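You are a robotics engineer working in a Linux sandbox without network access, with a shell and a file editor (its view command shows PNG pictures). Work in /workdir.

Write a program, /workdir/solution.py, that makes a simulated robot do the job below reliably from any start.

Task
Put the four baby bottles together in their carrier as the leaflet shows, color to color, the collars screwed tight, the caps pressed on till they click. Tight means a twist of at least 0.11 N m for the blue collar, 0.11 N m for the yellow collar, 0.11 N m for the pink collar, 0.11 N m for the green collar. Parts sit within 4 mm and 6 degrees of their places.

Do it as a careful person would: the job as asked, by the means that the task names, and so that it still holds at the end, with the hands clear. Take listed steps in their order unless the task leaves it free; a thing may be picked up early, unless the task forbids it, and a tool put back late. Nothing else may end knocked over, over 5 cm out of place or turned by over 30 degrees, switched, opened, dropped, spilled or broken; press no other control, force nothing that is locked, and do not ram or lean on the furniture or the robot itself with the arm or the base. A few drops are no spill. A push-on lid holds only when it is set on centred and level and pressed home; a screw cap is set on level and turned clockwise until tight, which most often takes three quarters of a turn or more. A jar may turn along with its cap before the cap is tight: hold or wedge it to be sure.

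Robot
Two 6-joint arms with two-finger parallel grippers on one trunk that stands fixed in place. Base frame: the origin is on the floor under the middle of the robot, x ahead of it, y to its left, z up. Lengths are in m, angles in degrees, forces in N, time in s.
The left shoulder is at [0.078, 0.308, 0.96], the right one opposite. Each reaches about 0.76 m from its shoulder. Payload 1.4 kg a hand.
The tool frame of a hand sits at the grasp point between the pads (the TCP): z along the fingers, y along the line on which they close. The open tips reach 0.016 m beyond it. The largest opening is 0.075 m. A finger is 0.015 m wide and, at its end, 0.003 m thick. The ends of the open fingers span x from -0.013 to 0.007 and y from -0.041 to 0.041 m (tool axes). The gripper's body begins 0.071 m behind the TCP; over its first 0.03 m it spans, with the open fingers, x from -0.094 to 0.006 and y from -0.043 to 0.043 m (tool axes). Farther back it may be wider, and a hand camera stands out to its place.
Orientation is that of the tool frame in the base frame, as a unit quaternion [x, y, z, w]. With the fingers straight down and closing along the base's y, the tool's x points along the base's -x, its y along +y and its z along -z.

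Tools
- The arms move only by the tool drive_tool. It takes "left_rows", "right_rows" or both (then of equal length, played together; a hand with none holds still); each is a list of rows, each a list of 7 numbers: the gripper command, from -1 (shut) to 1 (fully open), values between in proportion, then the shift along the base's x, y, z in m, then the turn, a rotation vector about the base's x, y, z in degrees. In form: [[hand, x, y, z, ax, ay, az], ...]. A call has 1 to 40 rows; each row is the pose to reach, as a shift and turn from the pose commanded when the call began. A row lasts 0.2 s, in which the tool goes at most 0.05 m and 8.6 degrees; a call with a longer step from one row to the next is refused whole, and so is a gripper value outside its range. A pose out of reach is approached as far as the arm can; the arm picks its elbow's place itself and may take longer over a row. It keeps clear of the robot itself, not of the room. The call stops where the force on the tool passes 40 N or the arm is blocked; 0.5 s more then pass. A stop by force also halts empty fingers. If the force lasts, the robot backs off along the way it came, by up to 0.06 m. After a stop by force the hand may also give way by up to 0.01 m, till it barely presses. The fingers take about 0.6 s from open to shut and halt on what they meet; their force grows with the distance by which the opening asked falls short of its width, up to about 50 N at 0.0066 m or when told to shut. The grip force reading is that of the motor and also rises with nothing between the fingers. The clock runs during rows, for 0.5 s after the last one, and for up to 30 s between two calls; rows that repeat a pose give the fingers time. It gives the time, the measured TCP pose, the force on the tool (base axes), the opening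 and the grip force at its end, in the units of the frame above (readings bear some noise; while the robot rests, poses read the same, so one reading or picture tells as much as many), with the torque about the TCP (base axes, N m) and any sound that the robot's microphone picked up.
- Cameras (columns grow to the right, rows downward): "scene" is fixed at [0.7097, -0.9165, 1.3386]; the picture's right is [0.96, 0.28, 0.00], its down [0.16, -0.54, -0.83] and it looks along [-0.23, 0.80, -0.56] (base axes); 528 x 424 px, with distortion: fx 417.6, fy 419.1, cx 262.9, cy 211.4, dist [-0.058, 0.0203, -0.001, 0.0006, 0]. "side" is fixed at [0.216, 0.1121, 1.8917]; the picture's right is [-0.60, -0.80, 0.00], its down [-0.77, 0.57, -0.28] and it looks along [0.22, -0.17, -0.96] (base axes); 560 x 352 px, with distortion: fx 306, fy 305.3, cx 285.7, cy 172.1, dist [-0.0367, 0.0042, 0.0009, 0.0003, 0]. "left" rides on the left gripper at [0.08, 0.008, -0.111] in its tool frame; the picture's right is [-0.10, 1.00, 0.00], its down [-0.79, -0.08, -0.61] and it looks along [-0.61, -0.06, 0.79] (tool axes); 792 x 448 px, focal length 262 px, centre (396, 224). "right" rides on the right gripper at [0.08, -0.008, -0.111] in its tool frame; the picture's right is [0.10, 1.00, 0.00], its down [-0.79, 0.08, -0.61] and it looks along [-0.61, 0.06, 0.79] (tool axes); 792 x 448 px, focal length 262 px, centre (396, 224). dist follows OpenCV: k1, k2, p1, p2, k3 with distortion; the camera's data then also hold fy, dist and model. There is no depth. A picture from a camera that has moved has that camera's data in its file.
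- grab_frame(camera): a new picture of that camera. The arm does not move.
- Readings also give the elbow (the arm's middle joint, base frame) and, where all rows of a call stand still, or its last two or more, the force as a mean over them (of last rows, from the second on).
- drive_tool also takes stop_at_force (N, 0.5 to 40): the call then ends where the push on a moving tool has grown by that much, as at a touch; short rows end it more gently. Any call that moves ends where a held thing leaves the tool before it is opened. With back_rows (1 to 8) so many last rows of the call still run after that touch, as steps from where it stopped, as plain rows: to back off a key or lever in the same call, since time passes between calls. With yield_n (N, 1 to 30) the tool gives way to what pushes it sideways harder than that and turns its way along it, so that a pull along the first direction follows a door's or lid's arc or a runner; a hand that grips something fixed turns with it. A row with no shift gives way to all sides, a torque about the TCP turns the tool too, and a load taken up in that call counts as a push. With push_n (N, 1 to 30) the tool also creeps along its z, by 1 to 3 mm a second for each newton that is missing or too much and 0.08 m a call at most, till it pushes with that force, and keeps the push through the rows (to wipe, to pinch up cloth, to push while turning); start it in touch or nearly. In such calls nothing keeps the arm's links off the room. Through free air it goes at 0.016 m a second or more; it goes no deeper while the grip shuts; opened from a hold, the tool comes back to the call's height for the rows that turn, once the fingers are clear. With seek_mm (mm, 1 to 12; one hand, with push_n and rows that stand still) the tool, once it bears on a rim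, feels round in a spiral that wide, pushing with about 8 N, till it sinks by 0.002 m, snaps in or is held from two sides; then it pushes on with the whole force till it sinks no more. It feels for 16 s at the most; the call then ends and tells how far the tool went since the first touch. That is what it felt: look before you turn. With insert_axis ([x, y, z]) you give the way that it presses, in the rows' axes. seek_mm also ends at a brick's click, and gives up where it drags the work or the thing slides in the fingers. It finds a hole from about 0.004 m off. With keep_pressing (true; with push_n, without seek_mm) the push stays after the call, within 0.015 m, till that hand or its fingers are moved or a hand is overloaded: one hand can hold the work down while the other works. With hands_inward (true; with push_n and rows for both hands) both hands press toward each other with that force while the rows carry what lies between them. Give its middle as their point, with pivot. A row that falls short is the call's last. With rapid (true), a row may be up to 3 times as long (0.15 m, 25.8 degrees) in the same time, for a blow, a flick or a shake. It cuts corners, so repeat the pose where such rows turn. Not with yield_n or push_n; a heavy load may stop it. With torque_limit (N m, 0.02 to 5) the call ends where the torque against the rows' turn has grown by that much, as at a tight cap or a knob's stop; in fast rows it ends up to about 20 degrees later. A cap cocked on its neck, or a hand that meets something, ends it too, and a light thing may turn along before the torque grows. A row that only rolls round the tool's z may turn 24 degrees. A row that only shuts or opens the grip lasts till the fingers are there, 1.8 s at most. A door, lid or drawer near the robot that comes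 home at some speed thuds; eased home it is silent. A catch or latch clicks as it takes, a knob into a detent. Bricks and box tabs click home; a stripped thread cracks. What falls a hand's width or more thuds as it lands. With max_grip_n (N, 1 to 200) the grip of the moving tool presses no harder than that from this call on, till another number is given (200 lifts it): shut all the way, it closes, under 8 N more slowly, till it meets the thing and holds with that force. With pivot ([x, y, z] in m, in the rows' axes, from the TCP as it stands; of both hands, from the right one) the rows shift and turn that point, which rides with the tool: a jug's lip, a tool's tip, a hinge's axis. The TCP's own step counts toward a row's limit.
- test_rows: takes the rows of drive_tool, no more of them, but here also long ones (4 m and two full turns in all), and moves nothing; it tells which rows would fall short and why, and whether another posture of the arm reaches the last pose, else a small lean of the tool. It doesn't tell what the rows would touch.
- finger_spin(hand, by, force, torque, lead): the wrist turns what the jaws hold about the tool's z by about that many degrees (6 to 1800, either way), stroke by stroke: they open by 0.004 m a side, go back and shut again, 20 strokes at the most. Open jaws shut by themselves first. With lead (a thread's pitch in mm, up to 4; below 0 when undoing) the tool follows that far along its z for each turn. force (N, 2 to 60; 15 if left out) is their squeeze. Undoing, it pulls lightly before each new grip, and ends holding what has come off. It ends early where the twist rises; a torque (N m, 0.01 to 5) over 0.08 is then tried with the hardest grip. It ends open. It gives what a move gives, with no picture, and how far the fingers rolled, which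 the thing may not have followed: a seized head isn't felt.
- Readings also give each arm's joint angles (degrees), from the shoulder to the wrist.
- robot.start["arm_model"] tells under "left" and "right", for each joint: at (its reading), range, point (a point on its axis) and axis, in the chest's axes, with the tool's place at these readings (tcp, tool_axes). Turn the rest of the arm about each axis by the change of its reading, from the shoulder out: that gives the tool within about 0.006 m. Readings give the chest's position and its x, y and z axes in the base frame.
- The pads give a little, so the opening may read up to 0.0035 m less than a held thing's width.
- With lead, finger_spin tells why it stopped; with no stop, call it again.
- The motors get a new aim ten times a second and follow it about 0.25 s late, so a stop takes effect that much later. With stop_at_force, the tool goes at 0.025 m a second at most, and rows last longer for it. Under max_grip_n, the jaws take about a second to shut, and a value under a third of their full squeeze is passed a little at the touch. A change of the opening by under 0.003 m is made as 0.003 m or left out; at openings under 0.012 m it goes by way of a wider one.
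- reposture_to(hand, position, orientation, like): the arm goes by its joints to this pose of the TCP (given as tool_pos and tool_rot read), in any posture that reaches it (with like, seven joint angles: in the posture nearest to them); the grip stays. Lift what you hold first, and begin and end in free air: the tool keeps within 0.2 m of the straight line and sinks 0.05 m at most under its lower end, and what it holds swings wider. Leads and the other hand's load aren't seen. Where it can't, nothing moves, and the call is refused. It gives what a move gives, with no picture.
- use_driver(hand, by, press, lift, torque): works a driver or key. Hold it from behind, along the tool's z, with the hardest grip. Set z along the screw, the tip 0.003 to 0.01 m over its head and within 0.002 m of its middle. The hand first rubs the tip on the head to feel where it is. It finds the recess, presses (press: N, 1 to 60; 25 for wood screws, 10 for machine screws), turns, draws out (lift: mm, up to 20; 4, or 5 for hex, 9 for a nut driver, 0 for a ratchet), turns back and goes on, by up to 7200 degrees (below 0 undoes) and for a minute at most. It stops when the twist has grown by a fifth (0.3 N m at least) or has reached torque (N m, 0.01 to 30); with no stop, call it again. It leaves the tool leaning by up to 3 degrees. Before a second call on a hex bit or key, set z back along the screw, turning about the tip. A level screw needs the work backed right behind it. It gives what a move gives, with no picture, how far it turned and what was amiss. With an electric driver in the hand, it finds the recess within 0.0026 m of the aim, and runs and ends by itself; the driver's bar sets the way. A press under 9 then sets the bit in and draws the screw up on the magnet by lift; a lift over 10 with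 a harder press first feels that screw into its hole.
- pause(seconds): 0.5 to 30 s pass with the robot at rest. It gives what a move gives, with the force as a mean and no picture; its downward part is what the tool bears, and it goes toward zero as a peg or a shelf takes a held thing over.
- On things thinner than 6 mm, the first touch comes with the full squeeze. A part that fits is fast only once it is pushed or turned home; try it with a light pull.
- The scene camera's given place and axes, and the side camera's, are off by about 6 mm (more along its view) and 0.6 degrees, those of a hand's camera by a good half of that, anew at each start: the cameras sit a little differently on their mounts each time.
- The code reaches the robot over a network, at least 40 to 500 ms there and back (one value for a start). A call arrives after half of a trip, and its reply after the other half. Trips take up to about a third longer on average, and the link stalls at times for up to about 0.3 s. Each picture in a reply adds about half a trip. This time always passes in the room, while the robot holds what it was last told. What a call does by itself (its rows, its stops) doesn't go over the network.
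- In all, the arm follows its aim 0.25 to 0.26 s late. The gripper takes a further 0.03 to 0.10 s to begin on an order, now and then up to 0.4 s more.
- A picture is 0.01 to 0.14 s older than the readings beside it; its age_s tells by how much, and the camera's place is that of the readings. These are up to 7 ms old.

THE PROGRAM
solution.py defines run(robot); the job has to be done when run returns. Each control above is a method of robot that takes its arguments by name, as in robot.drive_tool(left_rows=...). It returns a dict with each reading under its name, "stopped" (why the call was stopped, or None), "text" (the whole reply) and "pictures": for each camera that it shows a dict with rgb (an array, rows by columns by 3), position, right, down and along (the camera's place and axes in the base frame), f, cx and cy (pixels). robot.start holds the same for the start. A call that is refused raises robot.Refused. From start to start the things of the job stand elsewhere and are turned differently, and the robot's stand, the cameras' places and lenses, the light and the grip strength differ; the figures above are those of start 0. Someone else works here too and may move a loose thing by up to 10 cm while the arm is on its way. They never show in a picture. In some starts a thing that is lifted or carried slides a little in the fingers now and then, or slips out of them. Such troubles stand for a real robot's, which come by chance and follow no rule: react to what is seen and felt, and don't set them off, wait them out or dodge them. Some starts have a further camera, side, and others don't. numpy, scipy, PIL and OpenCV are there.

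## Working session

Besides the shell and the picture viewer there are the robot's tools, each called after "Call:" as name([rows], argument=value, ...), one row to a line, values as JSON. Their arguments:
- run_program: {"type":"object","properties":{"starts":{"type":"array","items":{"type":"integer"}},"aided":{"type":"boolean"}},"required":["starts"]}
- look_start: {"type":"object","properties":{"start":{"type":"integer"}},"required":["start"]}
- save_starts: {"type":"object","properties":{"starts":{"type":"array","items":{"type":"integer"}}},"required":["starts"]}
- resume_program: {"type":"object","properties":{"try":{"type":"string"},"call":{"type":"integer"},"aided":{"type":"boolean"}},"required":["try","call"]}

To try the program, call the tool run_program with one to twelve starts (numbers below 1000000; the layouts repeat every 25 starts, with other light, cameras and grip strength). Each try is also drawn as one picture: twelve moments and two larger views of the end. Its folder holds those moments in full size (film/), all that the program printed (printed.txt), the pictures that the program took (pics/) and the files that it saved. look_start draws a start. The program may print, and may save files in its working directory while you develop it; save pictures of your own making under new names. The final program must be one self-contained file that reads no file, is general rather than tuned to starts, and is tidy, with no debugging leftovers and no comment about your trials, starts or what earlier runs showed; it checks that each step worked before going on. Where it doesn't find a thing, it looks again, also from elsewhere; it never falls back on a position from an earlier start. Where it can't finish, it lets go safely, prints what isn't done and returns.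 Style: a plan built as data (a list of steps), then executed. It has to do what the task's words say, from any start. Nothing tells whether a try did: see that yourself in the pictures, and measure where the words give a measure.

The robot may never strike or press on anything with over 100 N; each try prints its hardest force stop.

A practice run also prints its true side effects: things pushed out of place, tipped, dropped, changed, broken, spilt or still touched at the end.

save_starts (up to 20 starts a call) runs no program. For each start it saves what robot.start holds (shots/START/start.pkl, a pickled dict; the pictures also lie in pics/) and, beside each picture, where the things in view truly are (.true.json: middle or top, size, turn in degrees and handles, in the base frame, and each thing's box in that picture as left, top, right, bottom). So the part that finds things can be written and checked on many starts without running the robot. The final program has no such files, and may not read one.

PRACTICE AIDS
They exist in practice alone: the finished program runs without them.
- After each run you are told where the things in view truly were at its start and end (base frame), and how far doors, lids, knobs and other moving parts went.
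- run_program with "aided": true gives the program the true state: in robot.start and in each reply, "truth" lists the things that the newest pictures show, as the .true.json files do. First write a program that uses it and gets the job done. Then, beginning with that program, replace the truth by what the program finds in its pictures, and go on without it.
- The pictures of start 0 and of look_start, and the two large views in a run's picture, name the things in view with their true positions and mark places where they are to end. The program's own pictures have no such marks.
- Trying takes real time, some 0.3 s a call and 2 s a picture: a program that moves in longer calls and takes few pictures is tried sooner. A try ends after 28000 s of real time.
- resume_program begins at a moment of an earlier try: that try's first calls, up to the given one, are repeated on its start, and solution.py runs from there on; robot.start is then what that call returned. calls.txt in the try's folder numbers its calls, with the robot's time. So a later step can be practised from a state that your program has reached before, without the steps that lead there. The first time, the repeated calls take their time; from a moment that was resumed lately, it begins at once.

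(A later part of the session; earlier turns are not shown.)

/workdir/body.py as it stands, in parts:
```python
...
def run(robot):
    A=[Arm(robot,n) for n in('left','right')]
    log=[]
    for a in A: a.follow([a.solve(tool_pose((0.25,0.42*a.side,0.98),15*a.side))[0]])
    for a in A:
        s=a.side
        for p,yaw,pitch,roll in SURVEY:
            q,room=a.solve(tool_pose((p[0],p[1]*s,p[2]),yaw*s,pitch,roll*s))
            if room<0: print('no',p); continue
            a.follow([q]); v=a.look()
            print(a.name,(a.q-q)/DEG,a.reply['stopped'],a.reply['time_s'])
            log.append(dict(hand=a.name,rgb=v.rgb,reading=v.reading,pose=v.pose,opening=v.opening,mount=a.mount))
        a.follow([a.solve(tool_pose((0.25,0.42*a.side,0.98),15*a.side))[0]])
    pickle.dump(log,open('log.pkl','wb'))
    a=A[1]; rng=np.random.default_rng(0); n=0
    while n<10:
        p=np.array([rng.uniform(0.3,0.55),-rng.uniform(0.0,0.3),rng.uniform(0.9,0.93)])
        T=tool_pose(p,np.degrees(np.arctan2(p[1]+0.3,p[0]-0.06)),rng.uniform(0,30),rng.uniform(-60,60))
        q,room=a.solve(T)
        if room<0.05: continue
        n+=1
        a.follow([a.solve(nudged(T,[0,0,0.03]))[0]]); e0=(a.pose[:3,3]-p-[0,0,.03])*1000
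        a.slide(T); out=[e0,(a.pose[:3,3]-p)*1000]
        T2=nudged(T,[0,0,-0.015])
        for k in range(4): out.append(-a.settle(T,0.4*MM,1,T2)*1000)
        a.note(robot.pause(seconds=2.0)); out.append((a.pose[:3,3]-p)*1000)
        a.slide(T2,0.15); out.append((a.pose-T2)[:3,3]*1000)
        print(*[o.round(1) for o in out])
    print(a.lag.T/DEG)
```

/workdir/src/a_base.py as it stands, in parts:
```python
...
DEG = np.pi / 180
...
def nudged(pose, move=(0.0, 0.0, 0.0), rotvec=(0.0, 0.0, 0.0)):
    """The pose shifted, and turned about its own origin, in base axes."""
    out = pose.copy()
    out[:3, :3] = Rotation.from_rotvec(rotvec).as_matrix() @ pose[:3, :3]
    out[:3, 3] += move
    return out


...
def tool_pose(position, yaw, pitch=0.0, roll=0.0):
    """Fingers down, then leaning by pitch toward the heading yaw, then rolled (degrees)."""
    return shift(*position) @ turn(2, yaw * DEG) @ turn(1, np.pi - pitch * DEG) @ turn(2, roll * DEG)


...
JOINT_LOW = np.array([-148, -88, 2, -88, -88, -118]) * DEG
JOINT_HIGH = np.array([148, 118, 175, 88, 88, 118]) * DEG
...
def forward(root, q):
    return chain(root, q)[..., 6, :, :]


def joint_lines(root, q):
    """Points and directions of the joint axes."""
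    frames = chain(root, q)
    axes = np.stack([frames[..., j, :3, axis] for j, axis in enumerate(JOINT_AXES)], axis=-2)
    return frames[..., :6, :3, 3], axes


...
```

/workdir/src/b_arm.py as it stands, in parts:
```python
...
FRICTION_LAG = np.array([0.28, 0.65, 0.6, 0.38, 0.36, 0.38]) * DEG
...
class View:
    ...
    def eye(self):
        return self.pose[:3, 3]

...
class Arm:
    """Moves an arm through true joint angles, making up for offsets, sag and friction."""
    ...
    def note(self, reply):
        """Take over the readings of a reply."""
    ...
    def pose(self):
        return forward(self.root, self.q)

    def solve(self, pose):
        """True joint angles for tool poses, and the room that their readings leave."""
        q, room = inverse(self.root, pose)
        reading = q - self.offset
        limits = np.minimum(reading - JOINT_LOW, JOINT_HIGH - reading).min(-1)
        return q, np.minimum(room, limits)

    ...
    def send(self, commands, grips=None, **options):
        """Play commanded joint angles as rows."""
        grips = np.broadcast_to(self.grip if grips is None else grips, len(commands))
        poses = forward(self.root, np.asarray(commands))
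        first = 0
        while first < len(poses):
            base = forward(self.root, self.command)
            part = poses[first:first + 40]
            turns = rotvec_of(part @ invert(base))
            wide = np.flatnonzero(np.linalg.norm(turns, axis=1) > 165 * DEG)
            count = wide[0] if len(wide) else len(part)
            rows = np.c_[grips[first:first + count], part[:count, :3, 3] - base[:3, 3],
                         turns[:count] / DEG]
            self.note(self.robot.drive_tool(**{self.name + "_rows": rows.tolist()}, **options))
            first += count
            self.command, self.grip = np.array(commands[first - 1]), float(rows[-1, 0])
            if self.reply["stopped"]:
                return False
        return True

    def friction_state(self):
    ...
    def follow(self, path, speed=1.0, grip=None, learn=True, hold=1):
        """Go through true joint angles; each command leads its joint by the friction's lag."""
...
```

Call:
run_program(starts=[2,5], aided=true)

```text
start 2: the program crashed; ended at 278 s after 121 calls; force stops 0; side effects: none; picture: runs/007_start2/film.png
truly, at the start (base frame, m): bottle carrier middle [0.342, 0.053, 0.758], turned -157.0 degrees; blue baby bottle middle [0.255, 0.452, 0.808], turned -113.0 degrees; vent tube middle [0.232, 0.297, 0.806], turned 92.0 degrees; bottle nipple middle [0.245, -0.183, 0.77], turned 90.0 degrees; yellow baby bottle middle [0.319, 0.257, 0.808], turned 36.0 degrees; vent tube middle [0.222, 0.376, 0.761], turned -18.0 degrees; bottle nipple middle [0.318, -0.167, 0.77], turned 144.0 degrees; pink baby bottle middle [0.4, 0.444, 0.808], turned -83.0 degrees; vent tube middle [0.331, 0.506, 0.757], turned -16.0 degrees; bottle nipple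 middle [0.405, -0.183, 0.77], turned 90.0 degrees; green baby bottle middle [0.297, 0.369, 0.808], turned -168.0 degrees; vent tube middle [0.419, 0.315, 0.761], turned 16.0 degrees; bottle nipple middle [0.491, -0.2, 0.77], turned -162.0 degrees; blue collar middle [0.421, -0.249, 0.758], turned 87.0 degrees; blue bottle cap middle [0.317, -0.401, 0.77], turned 0.0 degrees; yellow collar middle [0.245, -0.265, 0.758], turned 90.0 degrees
truly, at the end (base frame, m): bottle carrier middle [0.342, 0.053, 0.758], turned -157.0 degrees; blue baby bottle middle [0.255, 0.452, 0.808], turned -113.0 degrees; vent tube middle [0.232, 0.297, 0.806], turned 92.0 degrees; bottle nipple middle [0.245, -0.183, 0.77], turned 90.0 degrees; yellow baby bottle middle [0.319, 0.257, 0.808], turned 36.0 degrees; vent tube middle [0.222, 0.376, 0.761], turned -18.0 degrees; bottle nipple middle [0.318, -0.167, 0.77], turned 144.0 degrees; pink baby bottle middle [0.4, 0.444, 0.808], turned -83.0 degrees; vent tube middle [0.331, 0.506, 0.757], turned -16.0 degrees; bottle nipple middle [0.405, -0.183, 0.77], turned 90.0 degrees; green baby bottle middle [0.297, 0.369, 0.808], turned -168.0 degrees; vent tube middle [0.419, 0.315, 0.761], turned 16.0 degrees; bottle nipple middle [0.491, -0.2, 0.77], turned -162.0 degrees; blue collar middle [0.421, -0.249, 0.758], turned 87.0 degrees; blue bottle cap middle [0.317, -0.401, 0.77], turned 0.0 degrees; yellow collar middle [0.245, -0.265, 0.758], turned 90.0 degrees
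1.6   46.7] [ -85.1 -171.8   51.5] [ -89.1 -175.1   38.7] [ -89.  -175.    38.7] [ -92.1 -181.6   27.8]
[ -91.6 -176.8   36.3] [-127.5 -277.    78.1] [-127.5 -277.1   78.1] [-126.  -278.5   79. ] [-126.  -278.6   78.8] [-124.5 -279.5   79.4] [-124.4 -279.6   79.3] [ -45.  -101.2   39.8]
[ -51.7 -102.7   42.7] [ -46.2 -109.8   41.2] [ -47.8 -107.7   42. ] [ -47.6 -108.9   41.7] [ -46.7 -106.7   41.7] [ -48.1 -107.5   43.6] [ -48.2 -107.6   43.4] [ -46.5 -106.1   41.7]
[ -43.8 -106.9   42.2] [ -47.6 -107.6   43.2] [ -48.3 -107.1   36.8] [ -46.8 -108.    36.6] [ -47.4 -106.8   36.3] [ -47.8 -108.    35.9] [ -47.8 -107.9   35.7] [ -48.5 -108.    34.4]
[ -47.  -109.5   33.8] [ -46.9 -109.7   33.2] [ -48.2 -112.3   30.1] [ -50.1 -110.6   30.8] [ -50.  -110.1   31. ] [ -48.6 -111.2   30.3] [ -48.5 -111.1   30.4] [ -46.2 -109.5   33.9]
[ -44.  -108.1   46.4] [ -48.7 -107.3   32.2] [ -48.2 -107.    30. ] [ -46.6 -107.9   30.8] [ -47.  -111.3   34.5] [ -49.8 -109.4   32.3] [ -50.  -109.4   32.1] [ -48.3 -108.1   31.6]
[ -47.7 -111.1   33.2] [ -52.5 -110.9   33.4] [ -51.9 -110.4   32.5] [ -55.9 -112.7   33.4] [ -54.5 -112.1   34.8] [ -54.2 -115.5   33.2] [ -54.4 -115.3   33.1] [ -55.9 -113.5   33.2]
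[ -55.4 -114.4   45.8] [-103.6 -209.9  104. ] [-104.1 -210.1  103.3] [-104.1 -210.1  103.3] [-104.3 -210.   103.5] [-104.2 -209.7  103.5] [-104.2 -209.7  103.6] [ -65.4 -128.2   74.4]
Traceback (most recent call last):
  File "solution.py", line 416, in run
    a.slide(T2,0.15); out.append((a.pose-T2)[:3,3]*1000)
    ~~~~~~~^^^^^^^^^
  File "solution.py", line 355, in slide
    return self.follow(self.line(goal), speed, **options)
           ~~~~~~~~~~~^^^^^^^^^^^^^^^^^^^^^^^^^^^^^^^^^^^
  File "solution.py", line 312, in follow
    done = self.send(self.spaced(commands + commands[-1:] * hold), grip)
  File "solution.py", line 271, in send
    self.note(self.robot.drive_tool(**{self.name + "_rows": rows.tolist()}, **options))
              ~~~~~~~~~~~~~~~~~~~~~^^^^^^^^^^^^^^^^^^^^^^^^^^^^^^^^^^^^^^^^^^^^^^^^^^^
Refused: row 1 steps farther than a row can; nothing moved

start 5: the program ran to its end; ended at 295 s after 119 calls; force stops 0; side effects: none; picture: runs/007_start5/film.png
truly, at the start (base frame, m): bottle carrier middle [0.365, 0.158, 0.758], turned -21.0 degrees; blue baby bottle middle [0.281, 0.562, 0.808], turned 175.0 degrees; vent tube middle [0.27, 0.41, 0.761], turned -98.0 degrees; bottle nipple middle [0.236, -0.082, 0.77], turned 40.0 degrees; yellow baby bottle middle [0.467, 0.458, 0.808], turned -92.0 degrees; vent tube middle [0.372, 0.387, 0.761], turned -159.0 degrees; bottle nipple middle [0.32, -0.086, 0.77], turned -28.0 degrees; pink baby bottle middle [0.37, 0.67, 0.766], turned 5.0 degrees; vent tube middle [0.222, 0.473, 0.756], turned -82.0 degrees; bottle nipple middle [0.395, -0.112, 0.77], turned 8.0 degrees; green baby bottle middle [0.393, 0.481, 0.808], turned -164.0 degrees; vent tube middle [0.321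, 0.489, 0.761], turned -34.0 degrees; bottle nipple middle [0.522, -0.076, 0.77], turned 144.0 degrees; blue collar middle [0.494, -0.244, 0.758], turned -74.0 degrees; blue bottle cap middle [0.308, -0.286, 0.774], turned 179.0 degrees; yellow collar middle [0.233, -0.195, 0.758], turned 104.0 degrees
truly, at the end (base frame, m): bottle carrier middle [0.365, 0.158, 0.758], turned -21.0 degrees; blue baby bottle middle [0.281, 0.562, 0.808], turned 175.0 degrees; vent tube middle [0.27, 0.41, 0.761], turned -98.0 degrees; bottle nipple middle [0.236, -0.082, 0.77], turned 40.0 degrees; yellow baby bottle middle [0.467, 0.458, 0.808], turned -92.0 degrees; vent tube middle [0.372, 0.387, 0.761], turned -159.0 degrees; bottle nipple middle [0.32, -0.086, 0.77], turned -28.0 degrees; pink baby bottle middle [0.37, 0.67, 0.766], turned 5.0 degrees; vent tube middle [0.222, 0.473, 0.756], turned -82.0 degrees; bottle nipple middle [0.395, -0.112, 0.77], turned 8.0 degrees; green baby bottle middle [0.393, 0.481, 0.808], turned -164.0 degrees; vent tube middle [0.321, 0.489, 0.761], turned -34.0 degrees; bottle nipple middle [0.522, -0.076, 0.77], turned 144.0 degrees; blue collar middle [0.494, -0.244, 0.758], turned -74.0 degrees; blue bottle cap middle [0.308, -0.286, 0.774], turned 179.0 degrees; yellow collar middle [0.233, -0.195, 0.758], turned 104.0 degrees
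10.6
left [-0.21  0.22 -0.05  0.53  0.3  -0.19] None 14.2
left [ 0.4  -0.14 -0.11 -0.3   0.39  0.35] None 17.0
left [ 0.13  0.25 -0.78  0.5  -0.34  0.1 ] None 19.9
left [-0.22  0.54  0.03 -0.44  0.21 -0.31] None 24.1
left [ 0.31 -0.41  0.17  0.61  0.05  0.07] None 26.4
left [-0.13 -0.09  0.37 -0.21 -0.41  0.3 ] None 28.8
right [-0.3   0.06  0.41  0.03 -0.16 -0.34] None 33.1
right [-0.14 -0.18 -0.56  0.82  0.31  0.14] None 36.9
right [-0.08  0.11  0.23  0.51 -0.1  -0.21] None 40.5
right [ 0.05  0.01 -0.18 -0.44  0.21  0.24] None 43.4
right [ 0.12 -0.31  0.68 -0.16  0.58  0.06] None 46.1
right [ 0.22  0.74 -0.86  0.12 -0.34  0.06] None 50.3
right [-0.33 -0.68  0.9  -0.29  0.06 -0.35] None 52.7
right [ 0.15  0.28 -0.57  0.57  0.07  0.  ] None 55.1
[  -5.3 -125.4   35.7] [  -2.3 -140.1   66.7] [  -0.3 -152.1   66.9] [   1.2 -161.7   66.7] [   2.5 -170.9   66.4] [   4.2 -181.2   63.5] [   4.4 -181.6   63.6] [   6.6 -191.    79.4]
[-62.2 -93.5  14.9] [ -64.6 -100.6   40.7] [ -73.1 -109.9   40.7] [ -77.6 -117.9   41.6] [ -91.7 -139.4   43.2] [ -96.3 -143.2   28.3] [ -96.2 -143.2   28.4] [ -97.8 -145.8   38.1]
[ -94.6 -146.6   28.2] [-147.6 -245.7   65.3] [-147.7 -246.1   65.1] [-147.1 -245.7   64.8] [-146.1 -246.8   66.5] [-145.8 -246.8   66.2] [-145.8 -246.7   66.1] [-42.4 -70.2  23.9]
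[-44.2 -64.2  25.6] [-43.7 -67.2  25.3] [-43.8 -64.8  29.6] [-43.9 -66.7  26.7] [-43.7 -65.5  29.2] [-44.3 -65.9  29.5] [-44.2 -66.1  29.3] [-45.5 -68.9  27. ]
[-39.6 -73.5  24. ] [-40.6 -73.3  21. ] [-45.  -71.5   9.9] [-46.3 -72.1  10.3] [-45.8 -70.2  10.1] [-46.6 -72.6   9.4] [-46.4 -72.6   9.5] [-43.9 -73.2  11.1]
[-44.3 -71.2   8.5] [-49.  -63.7   9.1] [-49.  -68.    5.5] [-49.6 -67.9   5.2] [-47.2 -64.9   4.9] [-47.7 -69.3   6.1] [-47.5 -69.3   6.2] [-49.  -66.8   8.5]
[-40.5 -63.6  26.8] [-44.9 -73.7  11.4] [-43.1 -73.9  12.6] [-43.2 -75.5  15.6] [-43.4 -74.7  15.2] [-42.7 -74.8  12.6] [-42.7 -74.8  12.5] [-43.7 -75.3  11.3]
[-42.3 -76.1   6.1] [-42.1 -74.5   6. ] [-43.3 -71.5   5.3] [-39.8 -76.9   4. ] [-39.7 -74.4  10.5] [-41.  -73.1   8. ] [-41.1 -73.    7.9] [-42.5 -75.    6.7]
[-42.  -71.6  22.5] [-39.8 -81.1   6.7] [-36.7 -78.6  10.2] [-39.8 -76.9  10.5] [-38.8 -80.8  12.7] [-38.8 -76.4  12.7] [-39.  -76.5  12.5] [-43.7 -84.8   7.7]
[-38.4 -83.6   8.3] [-42.7 -89.7   8.2] [-41.5 -89.8  11.8] [-46.3 -88.7  10.7] [-44.1 -93.2   7.7] [-46.1 -91.4  10.3] [-46.2 -91.4  10.1] [-47.5 -93.5   5.5]
[[-2.5   1.11 -0.26  1.38 -0.85  0.07]
 [ 0.11  1.43  0.26  0.17  0.28  0.33]]
```

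```bash
cd /workdir; head -20 runs/007_start2/printed.txt; sed -n 36,48p runs/007_start2/calls.txt; python3 - <<'E'
s=open('body.py').read()
i=s.index("    for a in A:\n        s=a.side"); j=s.index("    a=A[1]")
s=s[:i]+s[j:]
s=s.replace("while n<10","while n<2").replace("e0=(a.pose[:3,3]-p-[0,0,.03])*1000","e0=(a.pose[:3,3]-p-[0,0,.03])*1000; print(p,q/DEG,a.command/DEG,a.reading/DEG,a.reply['text'][:1500])")
open('body2.py','w').write(s)
E
cat src/a_base.py src/b_arm.py body2.py > solution.py
```

```text
left [ 0.33 -0.    0.2  -0.44  0.42 -0.06] None 6.5
left [ 0.02 -0.04 -0.15 -0.26  0.32 -0.2 ] None 10.6
left [-0.11  0.    0.5   0.08  0.2   0.04] None 14.1
left [-0.11  0.1  -0.61  0.08  0.   -0.14] None 17.0
left [-0.07 -0.47  0.64 -0.02 -0.22 -0.11] None 19.7
left [ 0.12  0.47 -0.38  0.09  0.04  0.13] None 24.0
left [ 0.11 -0.25  0.05  0.4   0.01 -0.01] None 26.5
left [-0.2  -0.23  0.22 -0.52 -0.31  0.1 ] None 29.0
right [-0.01 -0.46  0.42 -0.11  0.07 -0.04] None 33.4
right [-0.06  0.03 -0.17 -0.23  0.04  0.1 ] None 37.3
right [ 0.09 -0.16  0.32  0.26 -0.03 -0.11] None 40.9
right [-0.2  -0.62  0.41 -0.49 -0.27 -0.07] None 43.8
right [-0.07  0.77 -0.77 -0.05  0.05  0.04] None 46.8
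right [ 0.01  0.22  0.22  0.05 -0.05  0.14] None 51.0
right [ 0.13 -0.44  0.48  0.86 -0.12  0.  ] None 53.5
right [ 0.13  0.39 -0.16 -0.6   0.35 -0.06] None 56.0
[  -8.7 -148.6   44.1] [  -6.6 -156.6   74.6] [  -4.9 -177.3   74.4] [  -2.8 -188.8   73. ] [   0.  -197.3   72.1] [   1.3 -207.1   70.3] [   1.4 -207.3   70.3] [   3.4 -201.8   78.9]
[ -59.  -115.2   20.6] [ -62.1 -124.5   48. ] [ -68.3 -133.    44.2] [ -72.1 -141.6   46.7] [ -85.1 -171.8   51.5] [ -89.1 -175.1   38.7] [ -89.  -175.    38.7] [ -92.1 -181.6   27.8]
[ -91.6 -176.8   36.3] [-127.5 -277.    78.1] [-127.5 -277.1   78.1] [-126.  -278.5   79. ] [-126.  -278.6   78.8] [-124.5 -279.5   79.4] [-124.4 -279.6   79.3] [ -45.  -101.2   39.8]
[ -51.7 -102.7   42.7] [ -46.2 -109.8   41.2] [ -47.8 -107.7   42. ] [ -47.6 -108.9   41.7] [ -46.7 -106.7   41.7] [ -48.1 -107.5   43.6] [ -48.2 -107.6   43.4] [ -46.5 -106.1   41.7]
36 59.1 s drive_tool
37 61.9 s drive_tool
38 62.8 s drive_tool
39 63.8 s drive_tool
40 64.7 s drive_tool
41 65.7 s drive_tool
42 66.6 s drive_tool
43 69.4 s pause
44 70.3 s drive_tool
45 72.1 s drive_tool
46 73.0 s drive_tool
47 73.9 s drive_tool
48 74.9 s drive_tool
```

Call:
run_program(starts=[2], aided=true)

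```text
start 2: the program ran to its end; ended at 40 s after 20 calls; force stops 0; side effects: none; picture: runs/008_start2/film.png
truly, at the start (base frame, m): bottle carrier middle [0.342, 0.053, 0.758], turned -157.0 degrees; blue baby bottle middle [0.255, 0.452, 0.808], turned -113.0 degrees; vent tube middle [0.232, 0.297, 0.806], turned 92.0 degrees; bottle nipple middle [0.245, -0.183, 0.77], turned 90.0 degrees; yellow baby bottle middle [0.319, 0.257, 0.808], turned 36.0 degrees; vent tube middle [0.222, 0.376, 0.761], turned -18.0 degrees; bottle nipple middle [0.318, -0.167, 0.77], turned 144.0 degrees; pink baby bottle middle [0.4, 0.444, 0.808], turned -83.0 degrees; vent tube middle [0.331, 0.506, 0.757], turned -16.0 degrees; bottle nipple middle [0.405, -0.183, 0.77], turned 90.0 degrees; green baby bottle middle [0.297, 0.369, 0.808], turned -168.0 degrees; vent tube middle [0.419, 0.315, 0.761], turned 16.0 degrees; bottle nipple middle [0.491, -0.2, 0.77], turned -162.0 degrees; blue collar middle [0.421, -0.249, 0.758], turned 87.0 degrees; blue bottle cap middle [0.317, -0.401, 0.77], turned 0.0 degrees; yellow collar middle [0.245, -0.265, 0.758], turned 90.0 degrees
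truly, at the end (base frame, m): bottle carrier middle [0.342, 0.053, 0.758], turned -157.0 degrees; blue baby bottle middle [0.255, 0.452, 0.808], turned -113.0 degrees; vent tube middle [0.232, 0.297, 0.806], turned 92.0 degrees; bottle nipple middle [0.245, -0.183, 0.77], turned 90.0 degrees; yellow baby bottle middle [0.319, 0.257, 0.808], turned 36.0 degrees; vent tube middle [0.222, 0.376, 0.761], turned -18.0 degrees; bottle nipple middle [0.318, -0.167, 0.77], turned 144.0 degrees; pink baby bottle middle [0.4, 0.444, 0.808], turned -83.0 degrees; vent tube middle [0.331, 0.506, 0.757], turned -16.0 degrees; bottle nipple middle [0.405, -0.183, 0.77], turned 90.0 degrees; green baby bottle middle [0.297, 0.369, 0.808], turned -168.0 degrees; vent tube middle [0.419, 0.315, 0.761], turned 16.0 degrees; bottle nipple middle [0.491, -0.2, 0.77], turned -162.0 degrees; blue collar middle [0.421, -0.249, 0.758], turned 87.0 degrees; blue bottle cap middle [0.317, -0.401, 0.77], turned 0.0 degrees; yellow collar middle [0.245, -0.265, 0.758], turned 90.0 degrees
1 34.88] [ 6.55 38.19 53.34 87.47 -0.3  17.45] time_s: 7.5
left_tool_pos: [0.2465, 0.4209, 0.9807]
left_tool_rot: [-0.131, 0.991, 0.003, -0.004]
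left_ft_force: [1.7, -0.1, 0.9]
left_moment: [0.05, 0.07, 0.02]
left_gripper_width: 0.075
left_grasp_force: 0.0
left_joint angles: [-29.7, -1.4, 0.0, 105.9, 75.8, 90.5, -14.6]
left_elbow: [0.0721, 0.3069, 1.224]
right_tool_pos: [0.4478, -0.2413, 0.98]
right_tool_rot: [0.095, 0.995, 0.004, 0.008]
right_ft_force: [-4.1, -1.8, -2.8]
right_moment: [-0.01, -0.02, 0.01]
right_gripper_width: 0.075
right_grasp_force: 0.1
right_joint angles: [6.6, 38.1, 0.0, 53.5, 87.4, 89.7, 17.5]
right_elbow: [0.242, -0.2789, 1.1681]
right hand out of reach, approached as far as the arm can: row 8 (row 8: joint 4 at its end (1 is at the shoulder); short by 0.01 m and 0.0 degrees)
right joints allow a turn about the tool's z of: [100.0, -140.0]
chest position: [0.0, 0.0002, 0.9602]
chest axes: [[1.0, 0.0001, 0.0], [-0.0001, 1.0, 0.0], [0.0, 0.0, 1.0]]
[ -11.1 -160.5   46.8] [  -9.1 -167.8   77.1] [  -8.2 -178.8   76.9] [  -5.9 -191.2   76.1] [  -3.3 -198.9   74.3] [  -0.5 -208.7   73.1] [  -0.3 -208.9   73.2] [   1.5 -203.    78.6]
[ 0.53 -0.18  0.92] [ 9.84 40.19 63.93 59.62 -1.21 48.08] [10.03 40.98 56.64 66.39 -1.39 48.5 ] [-1.26 40.83 49.47 87.4  -0.3  11.04] time_s: 18.5
left_tool_pos: [0.2461, 0.4208, 0.9804]
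left_tool_rot: [-0.132, 0.991, 0.003, -0.005]
left_ft_force: [2.2, 0.4, 1.6]
left_moment: [0.02, 0.02, 0.03]
left_gripper_width: 0.075
left_grasp_force: 0.0
left_joint angles: [-29.7, -1.4, 0.0, 106.0, 75.8, 90.5, -14.7]
left_elbow: [0.0721, 0.3069, 1.224]
right_tool_pos: [0.4645, -0.2996, 0.9767]
right_tool_rot: [0.107, 0.994, 0.004, 0.02]
right_ft_force: [-7.8, -0.2, -3.2]
right_moment: [-0.04, -0.06, -0.03]
right_gripper_width: 0.075
right_grasp_force: 0.0
right_joint angles: [-1.3, 40.9, 0.0, 49.4, 87.4, 89.7, 11.0]
right_elbow: [0.2528, -0.3041, 1.1599]
right hand out of reach, approached as far as the arm can: row 1 (row 1: joint 4 at its end (1 is at the shoulder); short by 0.022 m and 1.0 degrees)
right joints allow a turn about the tool's z of: [110.0, -130.0]
chest position: [0.0, 0.0002, 0.9602]
chest axes: [[1.0, 0.0, 0.0], [0.0, 1.0, 0.0], [0.0, 0.0, 1.0]]
[ -63.5 -117.7   22.8] [ -66.6 -126.5   49.4] [ -70.9 -134.7   47. ] [ -76.5 -144.3   47.9] [ -83.5 -164.1   50.3] [ -90.4 -168.1   46.5] [ -90.2 -168.    46.5] [ -93.7 -174.2   29.9]
[[-0.11  1.75 -0.19  0.1  -2.24  0.05]
 [ 0.3   1.43  0.57  0.37  0.79  0.37]]
```

```bash
cd /workdir
python3 - <<'E'
s=open('src/b_arm.py').read()
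s=s.replace("""        poses = forward(self.root, np.asarray(commands))
        first = 0""","""        commands = np.clip(commands, JOINT_LOW + 0.8 * DEG, JOINT_HIGH - 0.8 * DEG)
        poses = forward(self.root, commands)
        first = 0""")
s=s.replace("""            if self.reply["stopped"]:
                return False
        return True
""","""            if self.reply["stopped"] or "out of reach" in self.reply["text"]:
                self.lose_command()
                return False
        return True

    def lose_command(self):
        \"\"\"After a call that set its own aim, the command lies about where the arm rests.\"\"\"
        self.command = self.reading + self.lag[:, 0]
        self.lag_spread[:, 0, 0] += (0.5 * DEG) ** 2
""")
s=s.replace("limits = np.minimum(reading - JOINT_LOW, JOINT_HIGH - reading).min(-1)","limits = np.minimum(reading - JOINT_LOW, JOINT_HIGH - reading).min(-1) - 1.5 * DEG")
open('src/b_arm.py','w').write(s)
s=open('body.py').read()
s=s.replace("        if room<0.05: continue","        if room<0.05 or a.solve(nudged(T,[0,0,0.03]))[1]<0.05: continue")
s=s.replace("print(a.name,(a.q-q)/DEG,a.reply['stopped'],a.reply['time_s'])","pass")
open('body.py','w').write(s)
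E
cat src/a_base.py src/b_arm.py body.py > solution.py
```

```text
(no output)
```

Call:
run_program(starts=[0,1], aided=true)

```text
start 0: the program ran to its end; ended at 237 s after 116 calls; force stops 0; side effects: none; picture: runs/009_start0/film.png
truly, at the start (base frame, m): bottle carrier middle [0.528, 0.027, 0.758], turned 11.0 degrees; blue baby bottle middle [0.401, 0.335, 0.808], turned -90.0 degrees; vent tube middle [0.465, 0.266, 0.761], turned 4.0 degrees; bottle nipple middle [0.377, -0.288, 0.77], turned 158.0 degrees; yellow baby bottle middle [0.758, 0.158, 0.767], turned 90.0 degrees; vent tube middle [0.582, 0.162, 0.757], turned 162.0 degrees; bottle nipple middle [0.452, -0.312, 0.77], turned -179.0 degrees; pink baby bottle middle [0.52, 0.466, 0.767], turned 179.0 degrees; vent tube middle [0.424, 0.177, 0.759], turned -161.0 degrees; bottle nipple middle [0.53, -0.257, 0.77], turned 77.0 degrees; green baby bottle middle [0.537, 0.277, 0.808], turned -91.0 degrees; vent tube middle [0.357, 0.256, 0.756], turned -156.0 degrees; bottle nipple middle [0.644, -0.176, 0.761], turned 90.0 degrees; blue collar middle [0.557, -0.343, 0.758], turned -174.0 degrees; blue bottle cap middle [0.479, -0.451, 0.774], turned 92.0 degrees; yellow collar middle [0.396, -0.372, 0.758], turned 92.0 degrees
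truly, at the end (base frame, m): bottle carrier middle [0.528, 0.027, 0.758], turned 11.0 degrees; blue baby bottle middle [0.401, 0.335, 0.808], turned -90.0 degrees; vent tube middle [0.465, 0.266, 0.761], turned 4.0 degrees; bottle nipple middle [0.377, -0.288, 0.77], turned 158.0 degrees; yellow baby bottle middle [0.758, 0.158, 0.767], turned 90.0 degrees; vent tube middle [0.582, 0.162, 0.757], turned 162.0 degrees; bottle nipple middle [0.452, -0.312, 0.77], turned -179.0 degrees; pink baby bottle middle [0.52, 0.466, 0.767], turned 179.0 degrees; vent tube middle [0.424, 0.177, 0.759], turned -161.0 degrees; bottle nipple middle [0.53, -0.257, 0.77], turned 77.0 degrees; green baby bottle middle [0.537, 0.277, 0.808], turned -91.0 degrees; vent tube middle [0.357, 0.256, 0.756], turned -156.0 degrees; bottle nipple middle [0.644, -0.176, 0.761], turned 90.0 degrees; blue collar middle [0.557, -0.343, 0.758], turned -174.0 degrees; blue bottle cap middle [0.479, -0.451, 0.774], turned 92.0 degrees; yellow collar middle [0.396, -0.372, 0.758], turned 92.0 degrees
[1.9 0.9 1.8] [ 0.1  1.4 -2.9] [-0.9  0.6 -2.7] [0.7 1.  1.4] [-1.1 -0.4  2.6] [-2.3 -0.1 -1.6] [-2.3  0.1 -1.8] [-0.1 -0.1 -1. ]
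[2.3 0.1 4.1] [-3.5  0.4 -3.1] [-1.  -1.6 -2.3] [1.  2.1 0.5] [0.3 2.  0.4] [-1.4 -0.6 -1.1] [-1.6 -0.9 -2.4] [-0.2  0.2  1.1]
[-0.9  1.3 -3.7] [1.6 0.6 2.4] [ 1.7 -0.5  0.8] [ 0.4 -1.  -0.1] [ 0.9 -1.   2.9] [-0.8 -0.2 -0.2] [-1.  -0.2 -0.4] [-0.6 -1.8 -0.5]
[2.9 0.1 1.2] [ 0.5  1.5 -1.4] [-0.9  3.2  1. ] [ 0.8 -1.5 -1.1] [-2.3 -0.7 -3.7] [ 1.1 -0.5  2.3] [ 1.  -0.4  2.1] [-1.8  1.6 -0.7]
[-0.1  0.   0.2] [0.8 0.6 2. ] [ 0.4 -0.9  0.1] [0.4 1.2 1.1] [ 0.5 -1.2  0.9] [-1.1  0.8 -0.5] [-1.2  1.  -0.7] [-0.9  0.1 -0.6]
[0.6 0.4 4.6] [-1.1 -1.3 -3.1] [ 0.2  1.7 -1.5] [-0.2 -1.6 -0.6] [-0.3 -0.6  0.8] [ 0.4  0.7 -2.1] [ 0.3  0.5 -2.3] [ 0.8  0.6 -0.1]
[ 0.1 -1.1 -1. ] [-0.7 -0.9 -1.8] [ 0.2  0.5 -0.9] [-0.1 -0.6  1.5] [ 0.7  0.1 -0.2] [-0.4  1.1 -0.2] [-0.4  1.1 -0.1] [-1.3  0.7  0.9]
[0.5 0.1 0.9] [0.  1.7 0.8] [-1.   2.2 -0.2] [1.  0.9 0.4] [-0.3  1.4 -1.6] [-0.1  0.3  0.1] [-0.2  0.1 -0.1] [ 0.4 -0.2  0.7]
[ 0.  -0.9 -1.5] [-1.8 -0.4  2.6] [-0.2 -0.9  1.6] [0.7 1.  2.7] [ 1.4  1.6 -0.6] [-0.3 -0.4 -2.3] [-0.4 -0.6 -2.6] [-0.1 -1.8  1.3]
[-0.9 -1.8 -3.1] [ -4.5  -2.7 -11.7] [-0.6 -0.2 -3.6] [ 1.   1.  -1.2] [ 1.6 -1.1  0.3] [-0.4  0.9 -1.8] [-0.4  1.  -1.6] [ 1.4 -0.5  7.1]
[[-0.07 -0.12  0.59  0.08 -0.01  0.12]
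 [ 0.23  1.15  0.42  0.84  0.28  0.32]]

start 1: the program ran to its end; ended at 201 s after 115 calls; force stops 0; side effects: none; picture: runs/009_start1/film.png
truly, at the start (base frame, m): bottle carrier middle [0.425, -0.024, 0.758], turned 171.0 degrees; blue baby bottle middle [0.284, 0.306, 0.808], turned 179.0 degrees; vent tube middle [0.216, 0.175, 0.752], turned 173.0 degrees; bottle nipple middle [0.245, -0.257, 0.766], turned -176.0 degrees; yellow baby bottle middle [0.661, 0.253, 0.767], turned -89.0 degrees; vent tube middle [0.419, 0.163, 0.756], turned 7.0 degrees; bottle nipple middle [0.361, -0.257, 0.77], turned -63.0 degrees; pink baby bottle middle [0.486, 0.478, 0.767], turned 176.0 degrees; vent tube middle [0.387, 0.388, 0.757], turned 15.0 degrees; bottle nipple middle [0.305, -0.275, 0.77], turned -175.0 degrees; green baby bottle middle [0.375, 0.265, 0.808], turned -65.0 degrees; vent tube middle [0.504, 0.207, 0.761], turned 9.0 degrees; bottle nipple middle [0.591, -0.267, 0.767], turned 116.0 degrees; blue collar middle [0.467, -0.276, 0.758], turned -102.0 degrees; blue bottle cap middle [0.339, -0.511, 0.765], turned 89.0 degrees; yellow collar middle [0.269, -0.399, 0.758], turned -97.0 degrees
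truly, at the end (base frame, m): bottle carrier middle [0.425, -0.024, 0.758], turned 171.0 degrees; blue baby bottle middle [0.284, 0.306, 0.808], turned 179.0 degrees; vent tube middle [0.216, 0.175, 0.752], turned 173.0 degrees; bottle nipple middle [0.245, -0.257, 0.766], turned -176.0 degrees; yellow baby bottle middle [0.661, 0.253, 0.767], turned -89.0 degrees; vent tube middle [0.419, 0.163, 0.756], turned 7.0 degrees; bottle nipple middle [0.361, -0.257, 0.77], turned -63.0 degrees; pink baby bottle middle [0.486, 0.478, 0.767], turned 176.0 degrees; vent tube middle [0.387, 0.388, 0.757], turned 15.0 degrees; bottle nipple middle [0.305, -0.275, 0.77], turned -175.0 degrees; green baby bottle middle [0.375, 0.265, 0.808], turned -65.0 degrees; vent tube middle [0.504, 0.207, 0.761], turned 9.0 degrees; bottle nipple middle [0.591, -0.267, 0.767], turned 116.0 degrees; blue collar middle [0.467, -0.276, 0.758], turned -102.0 degrees; blue bottle cap middle [0.339, -0.511, 0.765], turned 89.0 degrees; yellow collar middle [0.269, -0.399, 0.758], turned -97.0 degrees
[ 0.6 -0.7  1.2] [-0.7 -0.2 -4.9] [-1.5  0.1 -3.9] [-1.6 -0.1 -0.4] [ 0.2  0.1 -0.3] [ 0.2  0.1 -0.3] [ 0.3 -0.2 -0.2] [ 1.5 -0.7  1.6]
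[ 1.4 -2.1  3.2] [-0.1 -0.9  0.7] [ 1.1  0.3 -0.7] [-0.9 -0.7 -0.5] [0.9 0.8 0.3] [-1.1  0.3 -0.8] [-1.2  0.4 -0.9] [0.9 0.5 0.3]
[-1.8 -1.8 -2.5] [ 0.4 -0.1  1.2] [0.8 1.7 1.2] [0.6 0.4 0.7] [ 1.4 -0.8  0.9] [-0.1  0.4 -0.6] [-0.4  0.4 -0.9] [-1.4 -0.4 -1.7]
[ 0.5  0.1 -2.1] [-0.3 -0.7 -0.3] [-0.4 -0.5  1. ] [-0.4  0.4  0.9] [-0.1 -0.3  1.1] [1.  0.7 0.5] [0.8 0.8 0.2] [ 0.1 -0.5 -0.8]
[-1.6 -0.9  0.3] [-0.2  1.1 -0.5] [-1.4 -0.6 -2.5] [-1.2 -1.2 -1.7] [0.7 0.3 1.7] [1.2 1.3 2.3] [1.1 1.1 2. ] [-0.4 -2.7 -1.4]
[ 1.5  0.6 -0.9] [-1.3 -0.3 -1.5] [ 1.5 -1.3  0.5] [1.6 1.4 1.5] [-1.4  0.9  0.8] [-0.4  0.7 -2.3] [-0.4  0.6 -2.5] [-1.  -0.4  1.1]
[-0.6  0.7  1.2] [ 0.7 -0.6 -2.3] [ 1.  -1.5 -2.3] [-1.   0.8 -1. ] [ 1.1 -0.9  1.2] [ 0.8  0.5 -0.5] [ 0.6  0.6 -0.8] [-0.4 -0.   1.4]
[ 0.2 -1.1 -0.1] [-0.3  1.  -1.1] [-1.5 -0.  -2.1] [-0.5  0.6 -1.8] [-1.  -0.   0.3] [0.5 0.6 1.4] [0.4 0.4 1.2] [-1.6 -1.5 -1.5]
[3.9 1.2 0.7] [-1.8 -1.9 -0. ] [2.4 1.5 2.3] [-1.1 -0.1  1.2] [-1.6 -1.2 -1.9] [-1.1 -1.  -0.9] [-1.4 -1.  -1.2] [-0.4  1.5  0.4]
[ 0.8 -1.6 -0.1] [0.8 1.5 0.3] [-1.7  0.4 -3. ] [-0.7  0.3  0.7] [ 0.  -0.8 -0.9] [-0.3 -0.5  0.6] [-0.3 -0.4  0.6] [0.8 1.1 4.3]
[[ 0.06 -0.03 -0.07 -0.01  0.01 -0.13]
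 [ 0.36  0.84  0.58  0.37  0.36  0.42]]
```

```bash
cd /workdir; cat > body2.py <<'E'


import pickle,time
np.set_printoptions(precision=2,suppress=True,linewidth=220)
def run(robot):
    a=Arm(robot,'right')
    a.follow([a.solve(tool_pose((0.42,-0.15,0.92),22,8))[0]])
    a.note(robot.pause(seconds=1.0))
    for j in range(5):
        e=np.eye(6)[j]*DEG
        q0=a.reading.copy(); a.send([q0]); q0=a.reading.copy()
        P,A=joint_lines(a.root,q0); p0=np.array(a.reply['right_tool_pos']); v=np.cross(A[j],p0-P[j])
        def pos(): return (np.array(a.reply['right_tool_pos'])-p0)@v/(v@v)/DEG
        def go(*c): a.send([q0+e*x for x in c]); return pos()
        go(-2,-2)
        print(j,'rep',np.array([go(-2,-2,c-0.5,c,c)-c for c in (0,0,0,0.1,0.2,0.3,0.0)]))
        print(j,'slow',np.array([go(-2,-2,c-0.9,c-0.6,c-0.35,c-0.15,c,c)-c for c in (0,0,0.1,0.2,0.3)]))
        print(j,'micro',np.array([go(c) for c in np.arange(1,13)*0.06+0.3]))
        x=pos(); out=[]
        d=FRICTION_LAG[j]/DEG
        for amp in (1.0,1.2,1.4,1.6,1.8,2.0,-1.0,-1.2,-1.4,-1.6,-1.8,-2.0):
            y=go(x+amp*d,x); out.append(y-x); x=y
        print(j,'pulse',np.array(out))
        print(j,'dither',np.array([go(*[c+d*k*(-1)**i for i,k in enumerate((2.2,2.0,1.8,1.6,1.4,1.2,1.0,0))])-c for c in (0,0.1,0.2,0.3,0)]))
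E
cat src/a_base.py src/b_arm.py body2.py > solution.py
```

```text
(no output)
```

Call:
run_program(starts=[1], aided=true)

```text
start 1: the program ran to its end; ended at 298 s after 217 calls; force stops 0; side effects: none; picture: runs/010_start1/film.png
truly, at the start (base frame, m): bottle carrier middle [0.425, -0.024, 0.758], turned 171.0 degrees; blue baby bottle middle [0.284, 0.306, 0.808], turned 179.0 degrees; vent tube middle [0.216, 0.175, 0.752], turned 173.0 degrees; bottle nipple middle [0.245, -0.257, 0.766], turned -176.0 degrees; yellow baby bottle middle [0.661, 0.253, 0.767], turned -89.0 degrees; vent tube middle [0.419, 0.163, 0.756], turned 7.0 degrees; bottle nipple middle [0.361, -0.257, 0.77], turned -63.0 degrees; pink baby bottle middle [0.486, 0.478, 0.767], turned 176.0 degrees; vent tube middle [0.387, 0.388, 0.757], turned 15.0 degrees; bottle nipple middle [0.305, -0.275, 0.77], turned -175.0 degrees; green baby bottle middle [0.375, 0.265, 0.808], turned -65.0 degrees; vent tube middle [0.504, 0.207, 0.761], turned 9.0 degrees; bottle nipple middle [0.591, -0.267, 0.767], turned 116.0 degrees; blue collar middle [0.467, -0.276, 0.758], turned -102.0 degrees; blue bottle cap middle [0.339, -0.511, 0.765], turned 89.0 degrees; yellow collar middle [0.269, -0.399, 0.758], turned -97.0 degrees
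truly, at the end (base frame, m): bottle carrier middle [0.425, -0.024, 0.758], turned 171.0 degrees; blue baby bottle middle [0.284, 0.306, 0.808], turned 179.0 degrees; vent tube middle [0.216, 0.175, 0.752], turned 173.0 degrees; bottle nipple middle [0.245, -0.257, 0.766], turned -176.0 degrees; yellow baby bottle middle [0.661, 0.253, 0.767], turned -89.0 degrees; vent tube middle [0.419, 0.163, 0.756], turned 7.0 degrees; bottle nipple middle [0.361, -0.257, 0.77], turned -63.0 degrees; pink baby bottle middle [0.486, 0.478, 0.767], turned 176.0 degrees; vent tube middle [0.387, 0.388, 0.757], turned 15.0 degrees; bottle nipple middle [0.305, -0.275, 0.77], turned -175.0 degrees; green baby bottle middle [0.375, 0.265, 0.808], turned -65.0 degrees; vent tube middle [0.504, 0.207, 0.761], turned 9.0 degrees; bottle nipple middle [0.591, -0.267, 0.767], turned 116.0 degrees; blue collar middle [0.467, -0.276, 0.758], turned -102.0 degrees; blue bottle cap middle [0.339, -0.511, 0.765], turned 89.0 degrees; yellow collar middle [0.269, -0.399, 0.758], turned -97.0 degrees
0 rep [-0.25 -0.31 -0.37 -0.17 -0.31 -0.24 -0.28]
0 slow [-0.31 -0.34 -0.25 -0.33 -0.33]
0 micro [-0.03 -0.02  0.13  0.15  0.3   0.31  0.46  0.52  0.52  0.57  0.57  0.79]
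0 pulse [-0.07  0.03  0.01  0.01  0.07  0.03 -0.03 -0.03  0.    0.    0.08  0.02]
0 dither [0.19 0.07 0.06 0.02 0.14]
1 rep [-0.32 -0.71 -0.65 -0.74 -0.86 -0.81 -0.55]
1 slow [-0.54 -0.57 -0.46 -0.42 -0.64]
1 micro [-0.32 -0.09 -0.11 -0.11 -0.09  0.14  0.14  0.14  0.36  0.36  0.36  0.36]
1 pulse [ 0.    0.07  0.12 -0.02  0.14  0.18 -0.01  0.04 -0.   -0.03 -0.07  0.05]
1 dither [ 0.3   0.28  0.17  0.17 -0.07]
2 rep [-0.49  0.33  0.15 -0.65 -0.41 -0.49 -0.18]
2 slow [-0.05  0.01 -0.16 -0.17 -0.13]
2 micro [0.36 0.34 0.36 0.36 0.37 0.56 0.73 0.74 0.75 0.94 0.94 0.95]
2 pulse [ 0.05  0.1   0.11  0.18  0.19  0.35 -0.16 -0.01 -0.04 -0.   -0.01 -0.05]
2 dither [0.3  0.39 0.06 0.29 0.23]
3 rep [-0.35 -0.31 -0.29 -0.39 -0.39 -0.   -0.43]
3 slow [-0.34 -0.52 -0.31 -0.06 -0.32]
3 micro [0.   0.72 0.86 0.86 0.84 0.84 0.84 0.84 0.84 0.87 0.79 0.8 ]
3 pulse [ 0.28  0.08  0.35  0.44  0.56  0.49  0.01 -0.01  0.01 -0.01  0.07 -0.12]
3 dither [ 0.08  0.19 -0.02 -0.15  0.05]
4 rep [-0.63 -0.68 -0.51 -0.4  -0.46 -0.62 -0.41]
4 slow [-0.59 -0.24 -0.55 -0.46 -0.47]
4 micro [-0.17 -0.13  0.03  0.02  0.14  0.25  0.25  0.37  0.37  0.38  0.49  0.65]
4 pulse [-0.08  0.    0.    0.08  0.18  0.23  0.06  0.03  0.05  0.14 -0.11 -0.06]
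4 dither [ 0.19 -0.08  0.11  0.26  0.08]
```

```bash
cd /workdir; cat $(ls -d runs/* | tail -1)/printed.txt
```

```text
0 rep [-0.25 -0.31 -0.37 -0.17 -0.31 -0.24 -0.28]
0 slow [-0.31 -0.34 -0.25 -0.33 -0.33]
0 micro [-0.03 -0.02  0.13  0.15  0.3   0.31  0.46  0.52  0.52  0.57  0.57  0.79]
0 pulse [-0.07  0.03  0.01  0.01  0.07  0.03 -0.03 -0.03  0.    0.    0.08  0.02]
0 dither [0.19 0.07 0.06 0.02 0.14]
1 rep [-0.32 -0.71 -0.65 -0.74 -0.86 -0.81 -0.55]
1 slow [-0.54 -0.57 -0.46 -0.42 -0.64]
1 micro [-0.32 -0.09 -0.11 -0.11 -0.09  0.14  0.14  0.14  0.36  0.36  0.36  0.36]
1 pulse [ 0.    0.07  0.12 -0.02  0.14  0.18 -0.01  0.04 -0.   -0.03 -0.07  0.05]
1 dither [ 0.3   0.28  0.17  0.17 -0.07]
2 rep [-0.49  0.33  0.15 -0.65 -0.41 -0.49 -0.18]
2 slow [-0.05  0.01 -0.16 -0.17 -0.13]
2 micro [0.36 0.34 0.36 0.36 0.37 0.56 0.73 0.74 0.75 0.94 0.94 0.95]
2 pulse [ 0.05  0.1   0.11  0.18  0.19  0.35 -0.16 -0.01 -0.04 -0.   -0.01 -0.05]
2 dither [0.3  0.39 0.06 0.29 0.23]
3 rep [-0.35 -0.31 -0.29 -0.39 -0.39 -0.   -0.43]
3 slow [-0.34 -0.52 -0.31 -0.06 -0.32]
3 micro [0.   0.72 0.86 0.86 0.84 0.84 0.84 0.84 0.84 0.87 0.79 0.8 ]
3 pulse [ 0.28  0.08  0.35  0.44  0.56  0.49  0.01 -0.01  0.01 -0.01  0.07 -0.12]
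3 dither [ 0.08  0.19 -0.02 -0.15  0.05]
4 rep [-0.63 -0.68 -0.51 -0.4  -0.46 -0.62 -0.41]
4 slow [-0.59 -0.24 -0.55 -0.46 -0.47]
4 micro [-0.17 -0.13  0.03  0.02  0.14  0.25  0.25  0.37  0.37  0.38  0.49  0.65]
4 pulse [-0.08  0.    0.    0.08  0.18  0.23  0.06  0.03  0.05  0.14 -0.11 -0.06]
4 dither [ 0.19 -0.08  0.11  0.26  0.08]
```

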